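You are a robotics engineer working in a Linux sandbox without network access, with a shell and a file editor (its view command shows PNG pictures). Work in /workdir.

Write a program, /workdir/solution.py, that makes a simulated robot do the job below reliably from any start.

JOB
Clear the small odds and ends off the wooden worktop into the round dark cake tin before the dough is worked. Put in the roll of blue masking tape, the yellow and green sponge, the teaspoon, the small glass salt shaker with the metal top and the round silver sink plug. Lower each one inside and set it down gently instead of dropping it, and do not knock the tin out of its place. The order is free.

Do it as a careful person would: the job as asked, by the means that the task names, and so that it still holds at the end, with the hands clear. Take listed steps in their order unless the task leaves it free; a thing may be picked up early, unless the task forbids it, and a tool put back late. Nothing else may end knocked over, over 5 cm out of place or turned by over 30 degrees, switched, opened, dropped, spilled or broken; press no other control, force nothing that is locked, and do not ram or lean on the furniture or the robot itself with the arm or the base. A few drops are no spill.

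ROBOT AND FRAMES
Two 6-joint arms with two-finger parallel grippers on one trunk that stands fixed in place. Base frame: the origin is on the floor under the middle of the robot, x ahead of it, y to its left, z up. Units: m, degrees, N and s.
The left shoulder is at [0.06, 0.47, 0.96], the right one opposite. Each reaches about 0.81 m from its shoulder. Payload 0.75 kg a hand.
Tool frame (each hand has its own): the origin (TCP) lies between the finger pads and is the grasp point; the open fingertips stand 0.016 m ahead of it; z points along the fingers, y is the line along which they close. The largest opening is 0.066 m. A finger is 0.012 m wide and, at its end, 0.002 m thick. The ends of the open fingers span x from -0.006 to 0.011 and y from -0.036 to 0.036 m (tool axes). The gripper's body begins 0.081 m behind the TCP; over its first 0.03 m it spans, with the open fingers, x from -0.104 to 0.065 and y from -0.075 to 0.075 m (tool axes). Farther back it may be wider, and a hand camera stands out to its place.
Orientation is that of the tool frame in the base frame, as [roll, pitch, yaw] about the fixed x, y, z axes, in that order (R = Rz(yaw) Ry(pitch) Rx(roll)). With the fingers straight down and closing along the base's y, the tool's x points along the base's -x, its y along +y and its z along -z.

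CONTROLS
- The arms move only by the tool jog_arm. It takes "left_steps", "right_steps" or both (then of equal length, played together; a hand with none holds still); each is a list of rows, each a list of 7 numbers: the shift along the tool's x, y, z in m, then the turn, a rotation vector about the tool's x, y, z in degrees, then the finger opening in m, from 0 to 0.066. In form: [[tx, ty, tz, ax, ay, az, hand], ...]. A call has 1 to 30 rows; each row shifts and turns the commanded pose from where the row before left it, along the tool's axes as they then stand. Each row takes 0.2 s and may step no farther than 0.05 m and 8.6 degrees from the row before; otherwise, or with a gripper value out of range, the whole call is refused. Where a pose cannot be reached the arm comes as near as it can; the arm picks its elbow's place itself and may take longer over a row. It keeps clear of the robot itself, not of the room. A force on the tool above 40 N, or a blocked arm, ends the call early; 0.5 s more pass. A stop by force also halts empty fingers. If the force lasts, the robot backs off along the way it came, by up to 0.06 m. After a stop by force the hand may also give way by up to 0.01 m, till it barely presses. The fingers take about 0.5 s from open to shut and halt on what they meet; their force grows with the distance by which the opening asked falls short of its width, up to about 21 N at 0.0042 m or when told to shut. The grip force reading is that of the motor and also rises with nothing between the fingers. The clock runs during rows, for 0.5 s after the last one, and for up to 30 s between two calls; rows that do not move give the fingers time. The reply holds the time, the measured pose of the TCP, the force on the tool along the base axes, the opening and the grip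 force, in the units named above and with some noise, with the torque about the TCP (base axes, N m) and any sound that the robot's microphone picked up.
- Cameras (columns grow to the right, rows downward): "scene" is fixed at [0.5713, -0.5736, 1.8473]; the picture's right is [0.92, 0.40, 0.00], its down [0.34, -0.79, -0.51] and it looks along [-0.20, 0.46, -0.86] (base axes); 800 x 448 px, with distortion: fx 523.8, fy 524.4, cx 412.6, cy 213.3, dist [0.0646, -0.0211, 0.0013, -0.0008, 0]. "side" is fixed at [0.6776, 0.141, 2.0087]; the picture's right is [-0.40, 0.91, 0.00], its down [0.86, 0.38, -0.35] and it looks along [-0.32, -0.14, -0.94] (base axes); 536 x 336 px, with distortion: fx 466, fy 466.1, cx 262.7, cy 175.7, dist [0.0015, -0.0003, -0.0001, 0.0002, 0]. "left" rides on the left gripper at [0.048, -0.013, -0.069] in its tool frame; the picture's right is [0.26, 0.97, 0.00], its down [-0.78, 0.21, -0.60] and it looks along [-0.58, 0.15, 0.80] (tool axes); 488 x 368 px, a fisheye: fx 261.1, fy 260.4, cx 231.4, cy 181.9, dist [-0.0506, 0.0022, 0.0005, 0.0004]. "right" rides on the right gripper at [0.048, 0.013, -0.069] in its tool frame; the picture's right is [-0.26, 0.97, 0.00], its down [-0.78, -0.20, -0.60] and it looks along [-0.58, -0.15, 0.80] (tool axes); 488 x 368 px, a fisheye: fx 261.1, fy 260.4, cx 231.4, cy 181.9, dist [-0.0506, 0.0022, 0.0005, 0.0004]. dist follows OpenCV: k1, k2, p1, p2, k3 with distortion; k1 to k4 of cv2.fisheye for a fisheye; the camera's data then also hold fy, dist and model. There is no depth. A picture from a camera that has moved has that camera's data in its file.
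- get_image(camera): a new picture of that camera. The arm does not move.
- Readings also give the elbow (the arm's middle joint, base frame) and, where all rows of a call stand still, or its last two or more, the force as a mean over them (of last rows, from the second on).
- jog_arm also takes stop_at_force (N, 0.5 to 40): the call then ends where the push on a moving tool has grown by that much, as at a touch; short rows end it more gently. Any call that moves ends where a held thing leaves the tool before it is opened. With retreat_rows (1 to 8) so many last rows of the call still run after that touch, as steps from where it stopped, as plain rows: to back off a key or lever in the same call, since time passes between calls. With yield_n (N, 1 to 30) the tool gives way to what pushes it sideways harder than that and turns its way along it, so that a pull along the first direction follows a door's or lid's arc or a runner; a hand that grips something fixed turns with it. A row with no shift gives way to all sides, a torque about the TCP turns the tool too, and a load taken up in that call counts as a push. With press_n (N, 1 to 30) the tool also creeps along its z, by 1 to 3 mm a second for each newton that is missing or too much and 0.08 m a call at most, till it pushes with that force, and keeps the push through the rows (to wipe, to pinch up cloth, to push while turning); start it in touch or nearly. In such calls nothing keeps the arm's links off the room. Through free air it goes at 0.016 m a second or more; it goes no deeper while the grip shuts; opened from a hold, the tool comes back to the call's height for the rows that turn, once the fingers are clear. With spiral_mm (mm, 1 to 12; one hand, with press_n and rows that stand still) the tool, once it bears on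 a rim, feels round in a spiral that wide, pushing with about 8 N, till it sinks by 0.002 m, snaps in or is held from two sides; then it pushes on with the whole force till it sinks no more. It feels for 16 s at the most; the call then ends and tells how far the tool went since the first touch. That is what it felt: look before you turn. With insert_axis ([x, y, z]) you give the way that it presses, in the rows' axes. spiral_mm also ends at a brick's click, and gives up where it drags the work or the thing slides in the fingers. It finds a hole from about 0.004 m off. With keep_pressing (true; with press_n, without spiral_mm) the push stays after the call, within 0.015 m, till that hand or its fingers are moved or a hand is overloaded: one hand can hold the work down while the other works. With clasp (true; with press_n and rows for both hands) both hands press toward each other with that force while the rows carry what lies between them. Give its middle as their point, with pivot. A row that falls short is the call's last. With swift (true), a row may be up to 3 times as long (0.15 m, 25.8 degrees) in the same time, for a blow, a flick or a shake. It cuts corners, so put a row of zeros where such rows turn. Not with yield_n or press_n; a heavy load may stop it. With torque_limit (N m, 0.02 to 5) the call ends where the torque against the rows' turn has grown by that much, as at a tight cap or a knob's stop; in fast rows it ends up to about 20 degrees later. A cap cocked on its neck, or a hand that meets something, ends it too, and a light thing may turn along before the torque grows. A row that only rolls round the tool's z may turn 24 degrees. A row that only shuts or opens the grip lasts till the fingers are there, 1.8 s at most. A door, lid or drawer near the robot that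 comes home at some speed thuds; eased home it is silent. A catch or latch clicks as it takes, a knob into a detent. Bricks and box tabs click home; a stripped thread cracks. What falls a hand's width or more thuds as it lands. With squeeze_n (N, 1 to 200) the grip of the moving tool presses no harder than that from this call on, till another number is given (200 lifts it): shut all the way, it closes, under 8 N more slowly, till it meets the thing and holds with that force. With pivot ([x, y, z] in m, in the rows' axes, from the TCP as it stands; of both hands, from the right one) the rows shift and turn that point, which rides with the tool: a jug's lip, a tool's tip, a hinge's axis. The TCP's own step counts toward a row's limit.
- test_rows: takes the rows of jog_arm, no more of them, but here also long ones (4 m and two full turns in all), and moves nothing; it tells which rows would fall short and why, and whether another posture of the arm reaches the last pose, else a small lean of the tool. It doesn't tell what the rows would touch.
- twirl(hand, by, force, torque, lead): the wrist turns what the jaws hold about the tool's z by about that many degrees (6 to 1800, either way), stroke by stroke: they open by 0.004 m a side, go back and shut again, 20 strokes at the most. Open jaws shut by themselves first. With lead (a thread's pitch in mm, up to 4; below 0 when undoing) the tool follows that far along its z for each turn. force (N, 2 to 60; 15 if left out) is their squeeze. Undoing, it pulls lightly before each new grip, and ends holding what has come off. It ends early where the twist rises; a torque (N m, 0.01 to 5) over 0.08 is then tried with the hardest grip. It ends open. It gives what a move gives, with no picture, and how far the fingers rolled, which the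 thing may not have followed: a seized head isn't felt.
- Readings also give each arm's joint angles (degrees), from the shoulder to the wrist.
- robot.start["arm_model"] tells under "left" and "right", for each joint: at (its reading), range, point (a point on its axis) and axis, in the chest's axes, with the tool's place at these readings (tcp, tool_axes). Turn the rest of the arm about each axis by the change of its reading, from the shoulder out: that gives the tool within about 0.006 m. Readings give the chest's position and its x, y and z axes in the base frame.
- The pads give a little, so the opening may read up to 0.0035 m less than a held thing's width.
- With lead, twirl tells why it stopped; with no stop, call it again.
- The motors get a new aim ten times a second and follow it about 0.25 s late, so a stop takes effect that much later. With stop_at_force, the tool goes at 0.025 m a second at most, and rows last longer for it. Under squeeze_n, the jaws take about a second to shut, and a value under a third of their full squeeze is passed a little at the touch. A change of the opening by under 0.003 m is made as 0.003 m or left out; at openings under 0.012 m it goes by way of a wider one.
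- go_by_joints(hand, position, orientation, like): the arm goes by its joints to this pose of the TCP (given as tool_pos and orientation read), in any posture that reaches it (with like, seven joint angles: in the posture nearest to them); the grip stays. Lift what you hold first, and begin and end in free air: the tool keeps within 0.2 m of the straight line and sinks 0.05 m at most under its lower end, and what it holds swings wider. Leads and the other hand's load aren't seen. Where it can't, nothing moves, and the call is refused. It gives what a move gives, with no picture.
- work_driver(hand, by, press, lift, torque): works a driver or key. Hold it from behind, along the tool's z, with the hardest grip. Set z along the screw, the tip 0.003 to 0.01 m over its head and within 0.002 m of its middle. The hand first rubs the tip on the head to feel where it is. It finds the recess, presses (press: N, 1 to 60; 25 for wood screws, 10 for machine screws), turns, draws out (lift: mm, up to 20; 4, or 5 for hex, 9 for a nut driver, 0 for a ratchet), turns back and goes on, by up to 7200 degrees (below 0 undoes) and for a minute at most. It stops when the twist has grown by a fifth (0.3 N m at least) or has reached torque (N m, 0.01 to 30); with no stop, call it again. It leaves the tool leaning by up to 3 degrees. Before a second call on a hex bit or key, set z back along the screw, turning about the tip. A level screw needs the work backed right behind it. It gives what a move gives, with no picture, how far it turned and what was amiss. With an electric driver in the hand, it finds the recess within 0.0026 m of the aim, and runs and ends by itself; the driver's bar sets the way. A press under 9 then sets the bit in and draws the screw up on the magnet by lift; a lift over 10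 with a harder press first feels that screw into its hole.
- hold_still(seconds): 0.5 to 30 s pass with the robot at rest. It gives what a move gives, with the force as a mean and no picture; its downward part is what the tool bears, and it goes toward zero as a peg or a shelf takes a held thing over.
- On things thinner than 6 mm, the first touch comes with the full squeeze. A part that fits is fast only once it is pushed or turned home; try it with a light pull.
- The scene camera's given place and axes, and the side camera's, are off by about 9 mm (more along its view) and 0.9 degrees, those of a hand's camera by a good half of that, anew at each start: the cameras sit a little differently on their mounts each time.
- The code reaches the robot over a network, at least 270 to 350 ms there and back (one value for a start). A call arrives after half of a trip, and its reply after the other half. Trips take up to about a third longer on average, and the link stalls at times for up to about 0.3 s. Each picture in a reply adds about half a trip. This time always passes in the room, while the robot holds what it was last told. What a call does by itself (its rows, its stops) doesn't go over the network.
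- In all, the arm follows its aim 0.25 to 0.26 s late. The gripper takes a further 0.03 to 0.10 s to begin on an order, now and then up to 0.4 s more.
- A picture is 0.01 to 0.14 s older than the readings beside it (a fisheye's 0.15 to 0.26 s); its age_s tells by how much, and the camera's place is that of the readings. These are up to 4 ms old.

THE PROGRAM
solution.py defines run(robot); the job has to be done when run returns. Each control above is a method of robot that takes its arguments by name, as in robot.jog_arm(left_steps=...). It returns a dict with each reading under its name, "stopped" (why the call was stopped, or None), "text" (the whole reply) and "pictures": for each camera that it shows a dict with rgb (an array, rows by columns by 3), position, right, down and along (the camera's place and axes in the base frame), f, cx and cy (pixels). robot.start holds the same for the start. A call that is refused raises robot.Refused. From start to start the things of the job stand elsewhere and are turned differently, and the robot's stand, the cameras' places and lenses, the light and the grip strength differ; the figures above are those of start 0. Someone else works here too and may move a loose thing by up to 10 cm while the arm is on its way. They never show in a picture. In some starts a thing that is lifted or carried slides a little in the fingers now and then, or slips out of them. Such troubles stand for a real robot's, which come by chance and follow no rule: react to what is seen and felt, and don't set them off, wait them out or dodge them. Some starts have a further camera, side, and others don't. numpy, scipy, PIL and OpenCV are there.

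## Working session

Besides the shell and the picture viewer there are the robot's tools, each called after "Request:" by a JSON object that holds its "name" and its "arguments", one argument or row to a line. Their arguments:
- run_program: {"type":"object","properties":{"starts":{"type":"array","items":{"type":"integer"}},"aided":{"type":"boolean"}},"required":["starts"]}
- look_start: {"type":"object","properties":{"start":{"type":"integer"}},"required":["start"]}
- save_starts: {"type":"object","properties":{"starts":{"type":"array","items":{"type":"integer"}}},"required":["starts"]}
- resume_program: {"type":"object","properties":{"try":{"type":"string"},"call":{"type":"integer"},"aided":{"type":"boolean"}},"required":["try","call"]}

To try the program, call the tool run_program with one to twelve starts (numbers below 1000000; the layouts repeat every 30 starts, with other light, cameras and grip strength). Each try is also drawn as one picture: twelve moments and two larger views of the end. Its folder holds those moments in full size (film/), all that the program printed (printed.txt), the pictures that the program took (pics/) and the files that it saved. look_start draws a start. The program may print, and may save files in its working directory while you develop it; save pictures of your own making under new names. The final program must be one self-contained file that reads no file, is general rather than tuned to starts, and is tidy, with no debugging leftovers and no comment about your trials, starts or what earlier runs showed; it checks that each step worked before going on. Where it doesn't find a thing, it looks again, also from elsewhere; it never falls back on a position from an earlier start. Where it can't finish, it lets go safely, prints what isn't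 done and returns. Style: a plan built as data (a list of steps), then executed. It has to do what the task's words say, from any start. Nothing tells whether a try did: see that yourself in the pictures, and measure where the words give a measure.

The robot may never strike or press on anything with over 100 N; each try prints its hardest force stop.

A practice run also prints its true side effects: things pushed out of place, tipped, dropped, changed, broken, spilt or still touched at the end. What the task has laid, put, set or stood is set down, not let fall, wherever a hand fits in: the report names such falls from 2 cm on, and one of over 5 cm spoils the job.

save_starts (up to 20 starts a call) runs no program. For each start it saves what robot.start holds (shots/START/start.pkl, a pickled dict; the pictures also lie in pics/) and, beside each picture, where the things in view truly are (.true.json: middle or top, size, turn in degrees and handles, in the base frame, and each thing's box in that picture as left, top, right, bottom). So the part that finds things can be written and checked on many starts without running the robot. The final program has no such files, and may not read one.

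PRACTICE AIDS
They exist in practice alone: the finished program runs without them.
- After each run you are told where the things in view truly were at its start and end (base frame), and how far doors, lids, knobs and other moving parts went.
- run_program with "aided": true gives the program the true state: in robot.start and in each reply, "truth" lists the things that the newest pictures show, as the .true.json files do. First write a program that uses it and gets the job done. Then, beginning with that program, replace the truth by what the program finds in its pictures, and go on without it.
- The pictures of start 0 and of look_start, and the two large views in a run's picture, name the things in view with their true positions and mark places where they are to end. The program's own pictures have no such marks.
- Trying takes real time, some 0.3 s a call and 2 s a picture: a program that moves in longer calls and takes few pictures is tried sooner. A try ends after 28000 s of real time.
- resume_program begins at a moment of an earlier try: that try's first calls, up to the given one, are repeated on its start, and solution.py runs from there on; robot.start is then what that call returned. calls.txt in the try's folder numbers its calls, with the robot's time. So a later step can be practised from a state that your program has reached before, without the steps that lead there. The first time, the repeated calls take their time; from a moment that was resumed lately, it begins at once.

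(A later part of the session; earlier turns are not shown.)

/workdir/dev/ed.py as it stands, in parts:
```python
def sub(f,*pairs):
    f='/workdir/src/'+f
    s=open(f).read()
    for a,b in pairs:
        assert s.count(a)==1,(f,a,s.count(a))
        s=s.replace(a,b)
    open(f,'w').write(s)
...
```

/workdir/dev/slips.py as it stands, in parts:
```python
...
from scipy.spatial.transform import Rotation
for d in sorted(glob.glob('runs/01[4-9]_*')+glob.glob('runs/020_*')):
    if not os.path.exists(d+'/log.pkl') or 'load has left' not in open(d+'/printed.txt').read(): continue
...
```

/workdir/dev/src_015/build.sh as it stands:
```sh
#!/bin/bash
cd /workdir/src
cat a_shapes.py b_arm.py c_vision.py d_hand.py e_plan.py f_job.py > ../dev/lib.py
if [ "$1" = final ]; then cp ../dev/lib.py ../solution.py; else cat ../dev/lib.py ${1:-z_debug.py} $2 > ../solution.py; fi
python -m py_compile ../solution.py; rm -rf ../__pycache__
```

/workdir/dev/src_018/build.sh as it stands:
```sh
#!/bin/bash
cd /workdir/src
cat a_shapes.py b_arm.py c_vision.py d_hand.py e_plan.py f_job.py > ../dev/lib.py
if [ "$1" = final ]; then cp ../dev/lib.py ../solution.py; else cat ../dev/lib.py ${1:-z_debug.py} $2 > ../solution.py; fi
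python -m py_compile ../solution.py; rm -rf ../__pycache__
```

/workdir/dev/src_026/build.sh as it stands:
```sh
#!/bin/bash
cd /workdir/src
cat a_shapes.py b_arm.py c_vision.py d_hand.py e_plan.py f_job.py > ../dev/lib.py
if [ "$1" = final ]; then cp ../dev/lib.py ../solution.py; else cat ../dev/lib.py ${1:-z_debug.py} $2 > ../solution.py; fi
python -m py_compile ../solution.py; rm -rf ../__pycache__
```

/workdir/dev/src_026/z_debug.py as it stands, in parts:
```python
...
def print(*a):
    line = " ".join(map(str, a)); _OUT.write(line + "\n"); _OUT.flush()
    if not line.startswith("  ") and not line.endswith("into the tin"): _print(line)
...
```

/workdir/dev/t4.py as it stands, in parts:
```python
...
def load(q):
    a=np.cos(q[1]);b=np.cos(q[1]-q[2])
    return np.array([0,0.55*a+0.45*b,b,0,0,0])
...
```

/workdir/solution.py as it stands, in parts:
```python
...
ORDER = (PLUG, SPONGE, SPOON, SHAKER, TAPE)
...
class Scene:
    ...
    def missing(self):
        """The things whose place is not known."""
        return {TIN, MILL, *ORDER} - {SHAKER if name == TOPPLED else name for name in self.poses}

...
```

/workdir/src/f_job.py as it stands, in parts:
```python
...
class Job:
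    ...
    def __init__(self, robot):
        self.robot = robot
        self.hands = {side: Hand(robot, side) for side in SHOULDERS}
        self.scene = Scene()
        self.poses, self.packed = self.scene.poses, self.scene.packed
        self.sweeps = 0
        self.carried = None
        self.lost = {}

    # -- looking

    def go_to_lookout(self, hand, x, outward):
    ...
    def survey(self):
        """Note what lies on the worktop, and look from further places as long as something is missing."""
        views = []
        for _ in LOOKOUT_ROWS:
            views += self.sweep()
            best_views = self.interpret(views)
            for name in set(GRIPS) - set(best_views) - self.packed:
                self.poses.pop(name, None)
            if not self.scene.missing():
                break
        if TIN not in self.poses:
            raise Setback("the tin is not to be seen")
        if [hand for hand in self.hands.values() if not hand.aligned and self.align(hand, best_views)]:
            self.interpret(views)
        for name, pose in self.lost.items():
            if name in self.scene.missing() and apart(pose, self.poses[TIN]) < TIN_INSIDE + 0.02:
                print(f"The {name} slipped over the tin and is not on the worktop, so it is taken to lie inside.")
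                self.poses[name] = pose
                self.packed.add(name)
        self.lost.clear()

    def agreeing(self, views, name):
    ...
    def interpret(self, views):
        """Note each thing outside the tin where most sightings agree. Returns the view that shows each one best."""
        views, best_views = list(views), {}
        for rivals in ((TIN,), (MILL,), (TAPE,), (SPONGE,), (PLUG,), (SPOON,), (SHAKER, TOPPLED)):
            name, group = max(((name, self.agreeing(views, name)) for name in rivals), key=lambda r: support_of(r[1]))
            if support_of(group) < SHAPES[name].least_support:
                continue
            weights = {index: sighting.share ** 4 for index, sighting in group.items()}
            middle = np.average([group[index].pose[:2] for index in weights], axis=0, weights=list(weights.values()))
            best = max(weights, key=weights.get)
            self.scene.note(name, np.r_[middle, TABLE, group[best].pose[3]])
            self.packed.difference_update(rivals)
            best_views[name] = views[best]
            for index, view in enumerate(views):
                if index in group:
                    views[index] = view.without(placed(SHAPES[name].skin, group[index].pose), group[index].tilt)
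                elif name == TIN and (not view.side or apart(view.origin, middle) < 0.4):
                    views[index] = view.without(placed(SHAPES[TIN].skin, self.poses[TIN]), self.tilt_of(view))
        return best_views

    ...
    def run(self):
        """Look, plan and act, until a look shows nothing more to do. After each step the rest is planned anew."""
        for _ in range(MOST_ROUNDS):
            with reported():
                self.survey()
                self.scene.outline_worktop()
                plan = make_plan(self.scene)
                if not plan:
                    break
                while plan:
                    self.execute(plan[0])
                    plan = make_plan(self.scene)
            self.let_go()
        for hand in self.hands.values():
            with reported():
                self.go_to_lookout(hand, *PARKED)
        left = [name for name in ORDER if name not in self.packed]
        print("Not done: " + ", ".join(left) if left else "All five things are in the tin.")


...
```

Request:
{"name": "run_program", "arguments": {
  "starts": [56,59,70,86,104,100,40],
  "aided": true
}}

```text
start 56: the program ran to its end; ended at 706 s after 253 calls; force stops 0; side effects: none; picture: runs/030_start56/film.png
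truly, at the start (base frame, m): masking tape middle [0.389, 0.314, 0.912], turned 146.0 degrees; cake tin middle [0.38, -0.142, 0.937], turned -97.0 degrees; sponge middle [0.452, -0.482, 0.916]; teaspoon middle [0.459, 0.067, 0.907], turned -87.0 degrees; salt shaker middle [0.385, 0.166, 0.944], turned 88.0 degrees; plug middle [0.478, -0.361, 0.913], turned -142.0 degrees; kitchen scale tare button middle [0.309, 0.705, 0.919], slid to -0.0 (shut 0.0, open 0.002); kitchen scale middle [0.395, 0.76, 0.909], turned -90.0 degrees
truly, at the end (base frame, m): masking tape middle [0.362, -0.14, 0.952], turned 87.0 degrees; cake tin middle [0.38, -0.142, 0.937], turned -97.0 degrees; sponge middle [0.342, -0.145, 0.92]; teaspoon middle [0.358, -0.16, 0.939], turned 116.0 degrees; salt shaker middle [0.442, -0.152, 0.948], turned 28.0 degrees; plug middle [0.389, -0.089, 0.917], turned -112.0 degrees; salt mill middle [0.45, -0.58, 0.99], turned -90.0 degrees; kitchen scale tare button middle [0.309, 0.705, 0.919], slid to -0.0 (shut 0.0, open 0.002); kitchen scale middle [0.395, 0.76, 0.909], turned -90.0 degrees
truly, parts that move: kitchen scale tare button slides from 0 (shut) to 2 (open) mm: -0 at the start, -0 to -0 on the way, -0 at the end; top tool unit drawer slides from 0 (shut) to 475 (open) mm: 0 at the start, 0 to 0 on the way, 0 at the end; right pantry cupboard door turns from 0 (shut) to 108 (open) degrees: 0 at the start, 0 to 0 on the way, 0 at the end; left pantry cupboard door turns from 0 (shut) to 108 (open) degrees: 0 at the start, 0 to 0 on the way, 0 at the end; second tool unit drawer slides from 0 (shut) to 475 (open) mm: 0 at the start, 0 to 0 on the way, 0 at the end
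teaspoon: left hand, to a handier place
salt shaker: left hand, to a handier place
All five things are in the tin.
cpu 277 robot 705.6

start 59: the program ran to its end; ended at 620 s after 234 calls; force stops 0; side effects: none; picture: runs/030_start59/film.png
truly, at the start (base frame, m): masking tape middle [0.438, 0.499, 0.912], turned 49.0 degrees; cake tin middle [0.373, 0.058, 0.937], turned 77.0 degrees; sponge middle [0.391, -0.34, 0.916]; teaspoon middle [0.471, 0.254, 0.907], turned 161.0 degrees; salt shaker middle [0.376, 0.363, 0.944], turned -79.0 degrees; plug middle [0.346, -0.234, 0.913], turned 58.0 degrees; salt mill middle [0.45, -0.48, 0.99], turned -90.0 degrees
truly, at the end (base frame, m): masking tape middle [0.37, 0.073, 0.946], turned 12.0 degrees; cake tin middle [0.372, 0.058, 0.937], turned 77.0 degrees; sponge middle [0.375, 0.102, 0.92]; teaspoon middle [0.39, 0.085, 0.936], turned 158.0 degrees; salt shaker middle [0.327, 0.012, 0.948], turned -138.0 degrees; plug middle [0.41, 0.017, 0.917], turned 41.0 degrees; salt mill middle [0.45, -0.48, 0.99], turned -90.0 degrees; kitchen scale tare button middle [0.309, 0.805, 0.919], slid to -0.0 (shut 0.0, open 0.002); kitchen scale middle [0.395, 0.86, 0.909], turned -90.0 degrees
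truly, parts that move: kitchen scale tare button slides from 0 (shut) to 2 (open) mm: -0 at the start, -0 to -0 on the way, -0 at the end; top tool unit drawer slides from 0 (shut) to 475 (open) mm: 0 at the start, 0 to 0 on the way, 0 at the end
plug: right hand, to a handier place
plug: right hand, to a handier place
All five things are in the tin.
cpu 185 robot 620.2

start 70: the program ran to its end; ended at 546 s after 220 calls; force stops 0; side effects: none; picture: runs/030_start70/film.png
truly, at the start (base frame, m): masking tape middle [0.377, 0.376, 0.912], turned -140.0 degrees; cake tin middle [0.433, -0.09, 0.937], turned -90.0 degrees; sponge middle [0.43, -0.284, 0.916]; teaspoon middle [0.407, 0.043, 0.907], turned 179.0 degrees; salt shaker middle [0.311, 0.238, 0.944], turned -21.0 degrees; plug middle [0.305, -0.402, 0.913], turned 68.0 degrees; kitchen scale tare button middle [0.309, 0.705, 0.919], slid to -0.0 (shut 0.0, open 0.002); kitchen scale middle [0.395, 0.76, 0.909], turned -90.0 degrees
truly, at the end (base frame, m): masking tape middle [0.415, -0.1, 0.953], turned 172.0 degrees; cake tin middle [0.433, -0.09, 0.937], turned -90.0 degrees; sponge middle [0.4, -0.109, 0.92]; teaspoon middle [0.414, -0.117, 0.94], turned 131.0 degrees; salt shaker middle [0.498, -0.099, 0.948], turned -66.0 degrees; plug middle [0.443, -0.037, 0.917], turned 113.0 degrees; salt mill middle [0.45, -0.58, 0.99], turned -90.0 degrees; kitchen scale tare button middle [0.309, 0.705, 0.919], slid to -0.0 (shut 0.0, open 0.002); kitchen scale middle [0.395, 0.76, 0.909], turned -90.0 degrees
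truly, parts that move: kitchen scale tare button slides from 0 (shut) to 2 (open) mm: -0 at the start, -0 to -0 on the way, -0 at the end; right pantry cupboard door turns from 0 (shut) to 108 (open) degrees: 0 at the start, 0 to 0 on the way, 0 at the end
salt shaker: left hand, to a handier place
All five things are in the tin.
cpu 147 robot 545.4

start 86: the program ran to its end; ended at 802 s after 292 calls; force stops 0; side effects: salt shaker was dropped, not set down; picture: runs/030_start86/film.png
truly, at the start (base frame, m): masking tape middle [0.389, 0.314, 0.912], turned 146.0 degrees; cake tin middle [0.38, -0.142, 0.937], turned -97.0 degrees; sponge middle [0.452, -0.482, 0.916]; teaspoon middle [0.459, 0.067, 0.907], turned -87.0 degrees; salt shaker middle [0.385, 0.166, 0.944], turned 88.0 degrees; plug middle [0.478, -0.361, 0.913], turned -142.0 degrees; kitchen scale tare button middle [0.309, 0.705, 0.919], slid to -0.0 (shut 0.0, open 0.002); kitchen scale middle [0.395, 0.76, 0.909], turned -90.0 degrees; salt mill middle [0.45, -0.58, 0.99], turned -90.0 degrees
truly, at the end (base frame, m): masking tape middle [0.341, -0.129, 0.953], turned 92.0 degrees; cake tin middle [0.38, -0.138, 0.937], turned -100.0 degrees; sponge middle [0.344, -0.122, 0.92]; teaspoon middle [0.345, -0.143, 0.938], turned 85.0 degrees; salt shaker middle [0.446, -0.161, 0.928], turned -12.0 degrees; plug middle [0.407, -0.181, 0.917], turned -102.0 degrees; salt mill middle [0.45, -0.58, 0.99], turned -90.0 degrees; kitchen scale tare button middle [0.309, 0.705, 0.919], slid to -0.0 (shut 0.0, open 0.002); kitchen scale middle [0.395, 0.76, 0.909], turned -90.0 degrees
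truly, parts that move: kitchen scale tare button slides from 0 (shut) to 2 (open) mm: -0 at the start, -0 to -0 on the way, -0 at the end; top tool unit drawer slides from 0 (shut) to 475 (open) mm: 0 at the start, 0 to 0 on the way, 0 at the end; second tool unit drawer slides from 0 (shut) to 475 (open) mm: 0 at the start, 0 to 0 on the way, 0 at the end
teaspoon: left hand, to a handier place
   !! 428s stopped in row 13 (right hand): the held thing left the tool; the commanded pose is now th []
Setback: the load has left the right hand
   !! 524s stopped in row 12 (right hand): the held thing left the tool; the commanded pose is now th []
Setback: the load has left the right hand
The salt shaker slipped over the tin and is not on the worktop, so it is taken to lie inside.
All five things are in the tin.
cpu 476 robot 799.9

start 104: the program ran to its end; ended at 491 s after 190 calls; force stops 0; side effects: none; picture: runs/030_start104/film.png
truly, at the start (base frame, m): masking tape middle [0.399, 0.407, 0.912], turned 13.0 degrees; cake tin middle [0.455, -0.106, 0.937], turned -2.0 degrees; sponge middle [0.54, -0.29, 0.916]; teaspoon middle [0.504, 0.157, 0.907], turned -171.0 degrees; salt shaker middle [0.384, 0.107, 0.944], turned 2.0 degrees; plug middle [0.45, -0.335, 0.913], turned 67.0 degrees
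truly, at the end (base frame, m): masking tape middle [0.432, -0.099, 0.949], turned -46.0 degrees; cake tin middle [0.452, -0.102, 0.937], turned -2.0 degrees; sponge middle [0.411, -0.115, 0.92]; teaspoon middle [0.423, -0.095, 0.936], turned -81.0 degrees; salt shaker middle [0.511, -0.122, 0.948], turned -73.0 degrees; plug middle [0.483, -0.062, 0.917], turned 96.0 degrees; salt mill middle [0.5, -0.53, 0.99], turned -90.0 degrees; kitchen scale tare button middle [0.359, 0.755, 0.919], slid to -0.0 (shut 0.0, open 0.002); kitchen scale middle [0.445, 0.81, 0.909], turned -90.0 degrees
truly, parts that move: kitchen scale tare button slides from 0 (shut) to 2 (open) mm: -0 at the start, -0 to -0 on the way, -0 at the end; top tool unit drawer slides from 0 (shut) to 475 (open) mm: 0 at the start, 0 to 0 on the way, 0 at the end
teaspoon: left hand, to a handier place
All five things are in the tin.
cpu 137 robot 491.1

start 100: the program ran to its end; ended at 564 s after 211 calls; force stops 0; side effects: none; picture: runs/030_start100/film.png
truly, at the start (base frame, m): masking tape middle [0.377, 0.376, 0.912], turned -140.0 degrees; cake tin middle [0.433, -0.09, 0.937], turned -90.0 degrees; sponge middle [0.43, -0.284, 0.916]; teaspoon middle [0.407, 0.043, 0.907], turned 179.0 degrees; salt shaker middle [0.311, 0.238, 0.944], turned -21.0 degrees; plug middle [0.305, -0.402, 0.913], turned 68.0 degrees
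truly, at the end (base frame, m): masking tape middle [0.428, -0.109, 0.95], turned 147.0 degrees; cake tin middle [0.433, -0.09, 0.937], turned -90.0 degrees; sponge middle [0.411, -0.122, 0.92]; teaspoon middle [0.426, -0.114, 0.938], turned 158.0 degrees; salt shaker middle [0.431, -0.033, 0.948], turned -51.0 degrees; plug middle [0.484, -0.08, 0.917], turned 84.0 degrees; salt mill middle [0.45, -0.58, 0.99], turned -90.0 degrees; kitchen scale tare button middle [0.309, 0.705, 0.919], slid to -0.0 (shut 0.0, open 0.002); kitchen scale middle [0.395, 0.76, 0.909], turned -90.0 degrees
truly, parts that move: kitchen scale tare button slides from 0 (shut) to 2 (open) mm: -0 at the start, -0 to -0 on the way, -0 at the end; right pantry cupboard door turns from 0 (shut) to 108 (open) degrees: 0 at the start, 0 to 0 on the way, 0 at the end; left pantry cupboard door turns from 0 (shut) to 108 (open) degrees: 0 at the start, 0 to 0 on the way, 0 at the end
teaspoon: left hand, to a handier place
masking tape: left hand, to a handier place
All five things are in the tin.
cpu 152 robot 563.9

start 40: the program ran to its end; ended at 619 s after 230 calls; force stops 0; side effects: none; picture: runs/030_start40/film.png
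truly, at the start (base frame, m): masking tape middle [0.377, 0.376, 0.912], turned -140.0 degrees; cake tin middle [0.433, -0.09, 0.937], turned -90.0 degrees; sponge middle [0.43, -0.284, 0.916]; teaspoon middle [0.407, 0.043, 0.907], turned 179.0 degrees; salt shaker middle [0.311, 0.238, 0.944], turned -21.0 degrees; plug middle [0.305, -0.402, 0.913], turned 68.0 degrees
truly, at the end (base frame, m): masking tape middle [0.431, -0.11, 0.949], turned 138.0 degrees; cake tin middle [0.433, -0.09, 0.937], turned -90.0 degrees; sponge middle [0.411, -0.126, 0.92]; teaspoon middle [0.428, -0.125, 0.938], turned 151.0 degrees; salt shaker middle [0.43, -0.034, 0.948], turned -50.0 degrees; plug middle [0.483, -0.078, 0.917], turned 101.0 degrees; salt mill middle [0.45, -0.58, 0.99], turned -90.0 degrees; kitchen scale tare button middle [0.309, 0.705, 0.919], slid to -0.0 (shut 0.0, open 0.002); kitchen scale middle [0.395, 0.76, 0.909], turned -90.0 degrees
truly, parts that move: kitchen scale tare button slides from 0 (shut) to 2 (open) mm: -0 at the start, -0 to -0 on the way, -0 at the end; top tool unit drawer slides from 0 (shut) to 475 (open) mm: 0 at the start, 0 to 0 on the way, 0 at the end; right pantry cupboard door turns from 0 (shut) to 108 (open) degrees: 0 at the start, 0 to 0 on the way, 0 at the end; left pantry cupboard door turns from 0 (shut) to 108 (open) degrees: 0 at the start, 0 to 0 on the way, 0 at the end
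teaspoon: left hand, to a handier place
masking tape: left hand, to a handier place
All five things are in the tin.
cpu 162 robot 619.2
```

```bash
cd /workdir; grep -n "salt shaker: right" runs/030_start86/full.txt; awk '/salt shaker: right hand, into the tin/{f=1; print prev} f{print; if(++n>26) exit} {prev=$0}' runs/030_start86/full.txt | cut -c1-200; echo; grep -B14 -A2 "428s r" runs/030_start86/full.txt | cut -c1-170; grep -B8 -A2 "MOVED" runs/030_start104/full.txt | cut -c1-150
```

```text
162:salt shaker: right hand, into the tin
190:salt shaker: right hand, into the tin
   step lean 50 hold [0.0, 0.0, 0.069, 0.0, 0.0] room 10/17 from [0.382, 0.168, 0.903, 1.047] to [0.441, -0.119, 0.907, 0.262]
salt shaker: right hand, into the tin
      [410s r 14r  [0.3202, 0.0613, 1.0797] w66.0 g0.1 F[-5.7, -15.0, -4.1]  ]
   sight True shaker [ 1 -1] z3.3 [-2.1  0.2 -0.6] q0.74
   nb shaker [ 1 -1] z3.3
      [413s r 9r  [0.3612, 0.1194, 1.0183] w66.0 g0.1 F[-9.5, -17.3, -0.7]  ]
   refine True shaker [ 1 -4] z6.3 [-2.  -0.3 -0.8] q0.56
   nb shaker [ 1 -4] z6.3
      [416s r 2r  [0.3631, 0.1188, 1.0187] w55.9 g0.0 F[-6.6, -13.5, -0.4]  ]
      [419s r 15r  [0.385, 0.1601, 0.9808] w55.9 g0.1 F[-11.9, -22.6, -3.1]  ]
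      [421s r 3r  [0.3851, 0.1606, 0.9804] w43.9 g0.0 F[-7.9, -14.3, -1.6]  ]
      [423s r 2r {'squeeze_n': 200} [0.3858, 0.1604, 0.9804] w32.4 g33.3 F[-8.3, -15.6, 0.3]  ]
      [424s r 5r  [0.3865, 0.16, 1.0073] w32.4 g33.0 F[0.5, 0.8, -9.8]  ]
      [428s r 20r  [0.4383, -0.0387, 1.0756] w0.0 g25.3 F[0.4, 1.0, 0.5] stopped in row 13 (right hand): the held thing left the tool; the commanded pose is now the measured one ]
      [430s r 2r  [0.4382, -0.0387, 1.0756] w0.0 g25.5 F[0.6, 0.5, -0.6]  ]
Setback: the load has left the right hand
      [432s r 5r  [0.4383, -0.0386, 1.0758] w12.0 g0.1 F[-3.3, -3.3, -2.0]  ]
      [434s r 8r  [0.4371, -0.0415, 1.1687] w12.0 g0.0 F[-10.2, -16.4, -11.7]  ]
      [437s r 2r  [0.437, -0.0414, 1.1686] w66.0 g0.1 F[0.1, 1.1, 0.0]  ]
      [441s r 15r  [0.2302, -0.0793, 1.1613] w66.0 g0.0 F[-7.5, -18.1, -15.6]  ]
      [444s r 10r  [0.228, -0.2211, 1.16] w66.0 g0.0 F[6.9, 11.7, 9.4]  ]
      [448s r 9r  [0.2302, -0.3683, 1.1615] w66.0 g0.2 F[7.5, 7.3, 6.5]  ]
      [451s r 12r  [0.2282, -0.5335, 1.1596] w66.0 g0.1 F[10.5, -2.9, 7.2]  ]
      [457s l 21r  [0.2301, 0.0801, 1.158] w66.0 g0.1 F[-7.6, 18.1, -14.9]  ]
      [460s l 9r  [0.2322, 0.2216, 1.161] w66.0 g0.1 F[6.3, -11.3, 9.3]  ]
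      [463s l 9r  [0.2302, 0.3686, 1.1597] w66.0 g0.2 F[7.5, -6.6, 6.9]  ]
      [467s l 12r  [0.2286, 0.5299, 1.1614] w66.0 g0.1 F[8.4, 2.5, 7.5]  ]
   survey ke tin [-5  3] z0.0 | t mill [14  2] z0.0 | g tape [ 0 -2] z0.0 | sponge [-3  1] z8.0 | plug [-3  6] z4.0 | shaker [3 0] z0.0 | - | aspoon [-9  7] z35.0 

   placed ke tin [1 3] z3.4 t0 | plug [3 6] z7.4 t0 | sponge [4 0] z11.4 tNone | aspoon [-3  7] z38.4 t18
   step lean 50 hold [0.0, 0.0, 0.069, 0.0, 0.0] room 10/17 from [0.382, 0.168, 0.903, 1.047] to [0.441, -0.119, 0.907, 0.262]
salt shaker: right hand, into the tin
      [410s r 14r  [0.3202, 0.0613, 1.0797] w66.0 g0.1 F[-5.7, -15.0, -4.1]  ]
   sight True shaker [ 1 -1] z3.3 [-2.1  0.2 -0.6] q0.74
   nb shaker [ 1 -1] z3.3
      [413s r 9r  [0.3612, 0.1194, 1.0183] w66.0 g0.1 F[-9.5, -17.3, -0.7]  ]
   refine True shaker [ 1 -4] z6.3 [-2.  -0.3 -0.8] q0.56
   nb shaker [ 1 -4] z6.3
      [416s r 2r  [0.3631, 0.1188, 1.0187] w55.9 g0.0 F[-6.6, -13.5, -0.4]  ]
      [419s r 15r  [0.385, 0.1601, 0.9808] w55.9 g0.1 F[-11.9, -22.6, -3.1]  ]
      [421s r 3r  [0.3851, 0.1606, 0.9804] w43.9 g0.0 F[-7.9, -14.3, -1.6]  ]
      [423s r 2r {'squeeze_n': 200} [0.3858, 0.1604, 0.9804] w32.4 g33.3 F[-8.3, -15.6, 0.3]  ]
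      [424s r 5r  [0.3865, 0.16, 1.0073] w32.4 g33.0 F[0.5, 0.8, -9.8]  ]
      [428s r 20r  [0.4383, -0.0387, 1.0756] w0.0 g25.3 F[0.4, 1.0, 0.5] stopped in row 13 (right hand): the held thing left the tool; the commanded pose is now the measu
      [430s r 2r  [0.4382, -0.0387, 1.0756] w0.0 g25.5 F[0.6, 0.5, -0.6]  ]
Setback: the load has left the right hand
   held off [-1. -3. -1.] tilt 1 w 4.9
   sight True ke tin [0 3] z1.1 [ 1.2 -1.3 -0.1] q0.31
      [281s l 8r  [0.4178, -0.0947, 0.9666] w4.9 g26.3 F[3.2, -2.7, 5.6]  ]
      [283s l 3r  [0.4203, -0.0929, 0.9589] w4.9 g26.0 F[3.4, -4.0, 5.3]  ]
      [284s l 2r  [0.4191, -0.0946, 0.9538] w4.9 g25.1 F[-7.3, 10.1, 0.5]  ]
      [285s l 2r  [0.4197, -0.0938, 0.952] w4.9 g25.9 F[-3.3, 2.2, 4.9]  ]
      [286s l 2r  [0.4207, -0.0948, 0.9473] w4.9 g25.8 F[7.7, -9.6, 7.7]  ]
  lowered -4.2 False xy [ 1. -1.]
   TIN MOVED [-3.  1.  0.]
      [289s l 5r  [0.4215, -0.0948, 0.9494] w17.2 g0.1 F[2.5, -2.5, 1.9]  ]
      [292s l 9r  [0.4218, -0.0931, 1.0078] w17.9 g0.0 F[-16.6, 23.6, -7.1]  ]
--
   sight True ke tin [1 6] z-2.4 [ 1.9 -1.  -0.1] q0.33
      [402s l 8r  [0.4508, -0.0601, 0.9891] w17.7 g25.7 F[3.2, -4.4, 5.2]  ]
      [404s l 6r  [0.4511, -0.0614, 0.9684] w17.7 g25.7 F[6.2, -6.2, 7.9]  ]
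      [405s l 2r  [0.4518, -0.0609, 0.9665] w17.7 g26.1 F[2.3, -0.9, 6.1]  ]
      [407s l 2r  [0.4499, -0.0605, 0.9624] w17.7 g25.9 F[5.9, -7.3, 7.4]  ]
      [408s l 2r  [0.4502, -0.0595, 0.9603] w17.7 g25.6 F[6.4, -7.0, 8.7]  ]
      [409s l 2r  [0.4515, -0.0592, 0.9591] w17.9 g26.4 F[4.8, -5.1, 9.3]  ]
  lowered -0.5 True xy [1. 1.]
   TIN MOVED [0. 2. 0.]
      [412s l 7r  [0.4511, -0.0602, 0.9603] w38.7 g0.1 F[8.1, -12.6, 5.3]  ]
      [415s l 10r  [0.4482, -0.0612, 1.0221] w39.0 g0.1 F[-14.9, 22.2, -7.1]  ]
```

```bash
cd /workdir; sed -n 189,206p runs/030_start86/full.txt | cut -c1-200; python3 - <<'E'
import pickle,sys,numpy as np
L=pickle.load(open('runs/030_start86/log.pkl','rb'))
for e in L:
    if e[0]=='jog' and 'left the tool' in (e[2]['stopped'] or ''):
        print([ (t['name'],t['centre'],t.get('tilt')) for t in e[2].get('truth',[]) if 'shaker' in t['name']], [l for l in e[2]['text'].split('\n') if 'heard' in l])
E
python3 dev/slips.py | wc -l; sed -i "s#glob.glob('runs/020_\*')#glob.glob('runs/020_*')+glob.glob('runs/029_*')+glob.glob('runs/03*')#" dev/slips.py; python3 dev/slips.py | tail -4
```

```text
   step lean 30 hold [0.0, 0.0, 0.069, 0.0, 0.0] room 26/19 from [0.446, 0.022, 0.9, 0.785] to [0.435, -0.119, 0.904, 0.262]
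salt shaker: right hand, into the tin
      [501s l 6r  [0.2904, 0.4998, 1.1607] w66.0 g0.0 F[-9.4, 0.6, -8.3]  ]
      [507s r 27r  [0.4064, -0.0169, 1.0773] w66.0 g0.1 F[-9.9, -15.7, -6.0]  ]
   sight True shaker [1 2] z0.9 [-2.2 -0.4 -0.9] q0.78
   nb ke tin [-5  3] z0.0 | shaker [1 2] z0.9
      [510s r 7r  [0.4265, 0.0062, 1.017] w66.0 g0.1 F[-12.2, -14.7, -3.6]  ]
   refine True shaker [1 2] z3.1 [-1.9 -0.7 -0.9] q0.60
   nb ke tin [-5  3] z0.0 | shaker [1 2] z3.1
      [512s r 2r  [0.4271, 0.0069, 1.0176] w55.9 g0.0 F[-4.2, -4.9, 2.1]  ]
      [515s r 12r  [0.4456, 0.025, 0.9793] w55.9 g0.0 F[-10.1, -13.4, -2.4]  ]
      [517s r 3r  [0.4462, 0.0251, 0.9789] w43.9 g0.0 F[-12.5, -15.3, -3.1]  ]
      [518s r 2r {'squeeze_n': 200} [0.4464, 0.0252, 0.9791] w32.2 g33.1 F[-8.7, -10.5, -0.1]  ]
      [520s r 5r  [0.4448, 0.0254, 1.0064] w32.2 g33.0 F[-12.5, -15.4, -5.3]  ]
      [524s r 13r  [0.4347, -0.1197, 1.08] w0.0 g25.4 F[-0.5, -1.8, -0.7] stopped in row 12 (right hand): the held thing left the tool; the commanded pose is now the measured one ]
      [525s r 2r  [0.4347, -0.1196, 1.08] w0.0 g24.8 F[1.2, -0.8, -1.0]  ]
Setback: the load has left the right hand
      [528s r 5r  [0.4342, -0.1196, 1.0797] w12.0 g0.1 F[-2.5, -3.9, -2.7]  ]
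[('salt shaker', [0.443, 0.022, 0.944], 0)] []
[('salt shaker', [0.446, -0.163, 0.928], 86)] []
24
029_start134  shaker grip-centre [2. 0.] hand moved [ 1. -0. 33.] t 2.4 landed [2. 4.]
029_start78 ng tape grip-centre [-17.  40.] hand moved [  8. -14.  53.] t 4.1 landed [ 5. -1.]
030_start86  shaker grip-centre [-0. -4.] hand moved [  53. -199.   95.] t 5.8 landed [  60. -142.]
030_start86  shaker grip-centre [2. 1.] hand moved [ -12. -145.  101.] t 5.4 landed None
```

```bash
cd /workdir/src; PYTHONPATH=../dev python3 - <<'E'
from ed import *
sub('f_job.py',('''        self.lost = {}

''','''        self.lost = {}
        self.fallen = set()

'''),('''                print(f"The {name} slipped over the tin and is not on the worktop, so it is taken to lie inside.")
                self.poses[name] = pose
                self.packed.add(name)
''','''                self.poses[name] = pose
                self.packed.add(name)
                self.fallen.add(name)
'''),('''            self.packed.difference_update(rivals)
''','''            self.packed.difference_update(rivals)
            self.fallen.difference_update(rivals)
'''),('''        left = [name for name in ORDER if name not in self.packed]
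        print("Not done: " + ", ".join(left) if left else "All five things are in the tin.")
''','''        faults = [f"the {name} is not in the tin" for name in ORDER if name not in self.packed]
        faults += [f"the {name} slipped over the tin and was not set down" for name in sorted(self.fallen)]
        print("Not done: " + "; ".join(faults) if faults else "All five things have been set down in the tin.")
'''),('''        """Note what lies on the worktop, and look from further places as long as something is missing."""
''','''        """Note what lies on the worktop, and look from further places as long as something is missing.

        What has slipped over the tin and is not found outside it has fallen in.
        """
'''))
E
./build.sh final; cd ..; awk 'length>120' solution.py; wc -l solution.py; cp solution.py dev/final_031.py; rm -rf dev/src_031; cp -r src dev/src_031
```

```text
1386 solution.py
```

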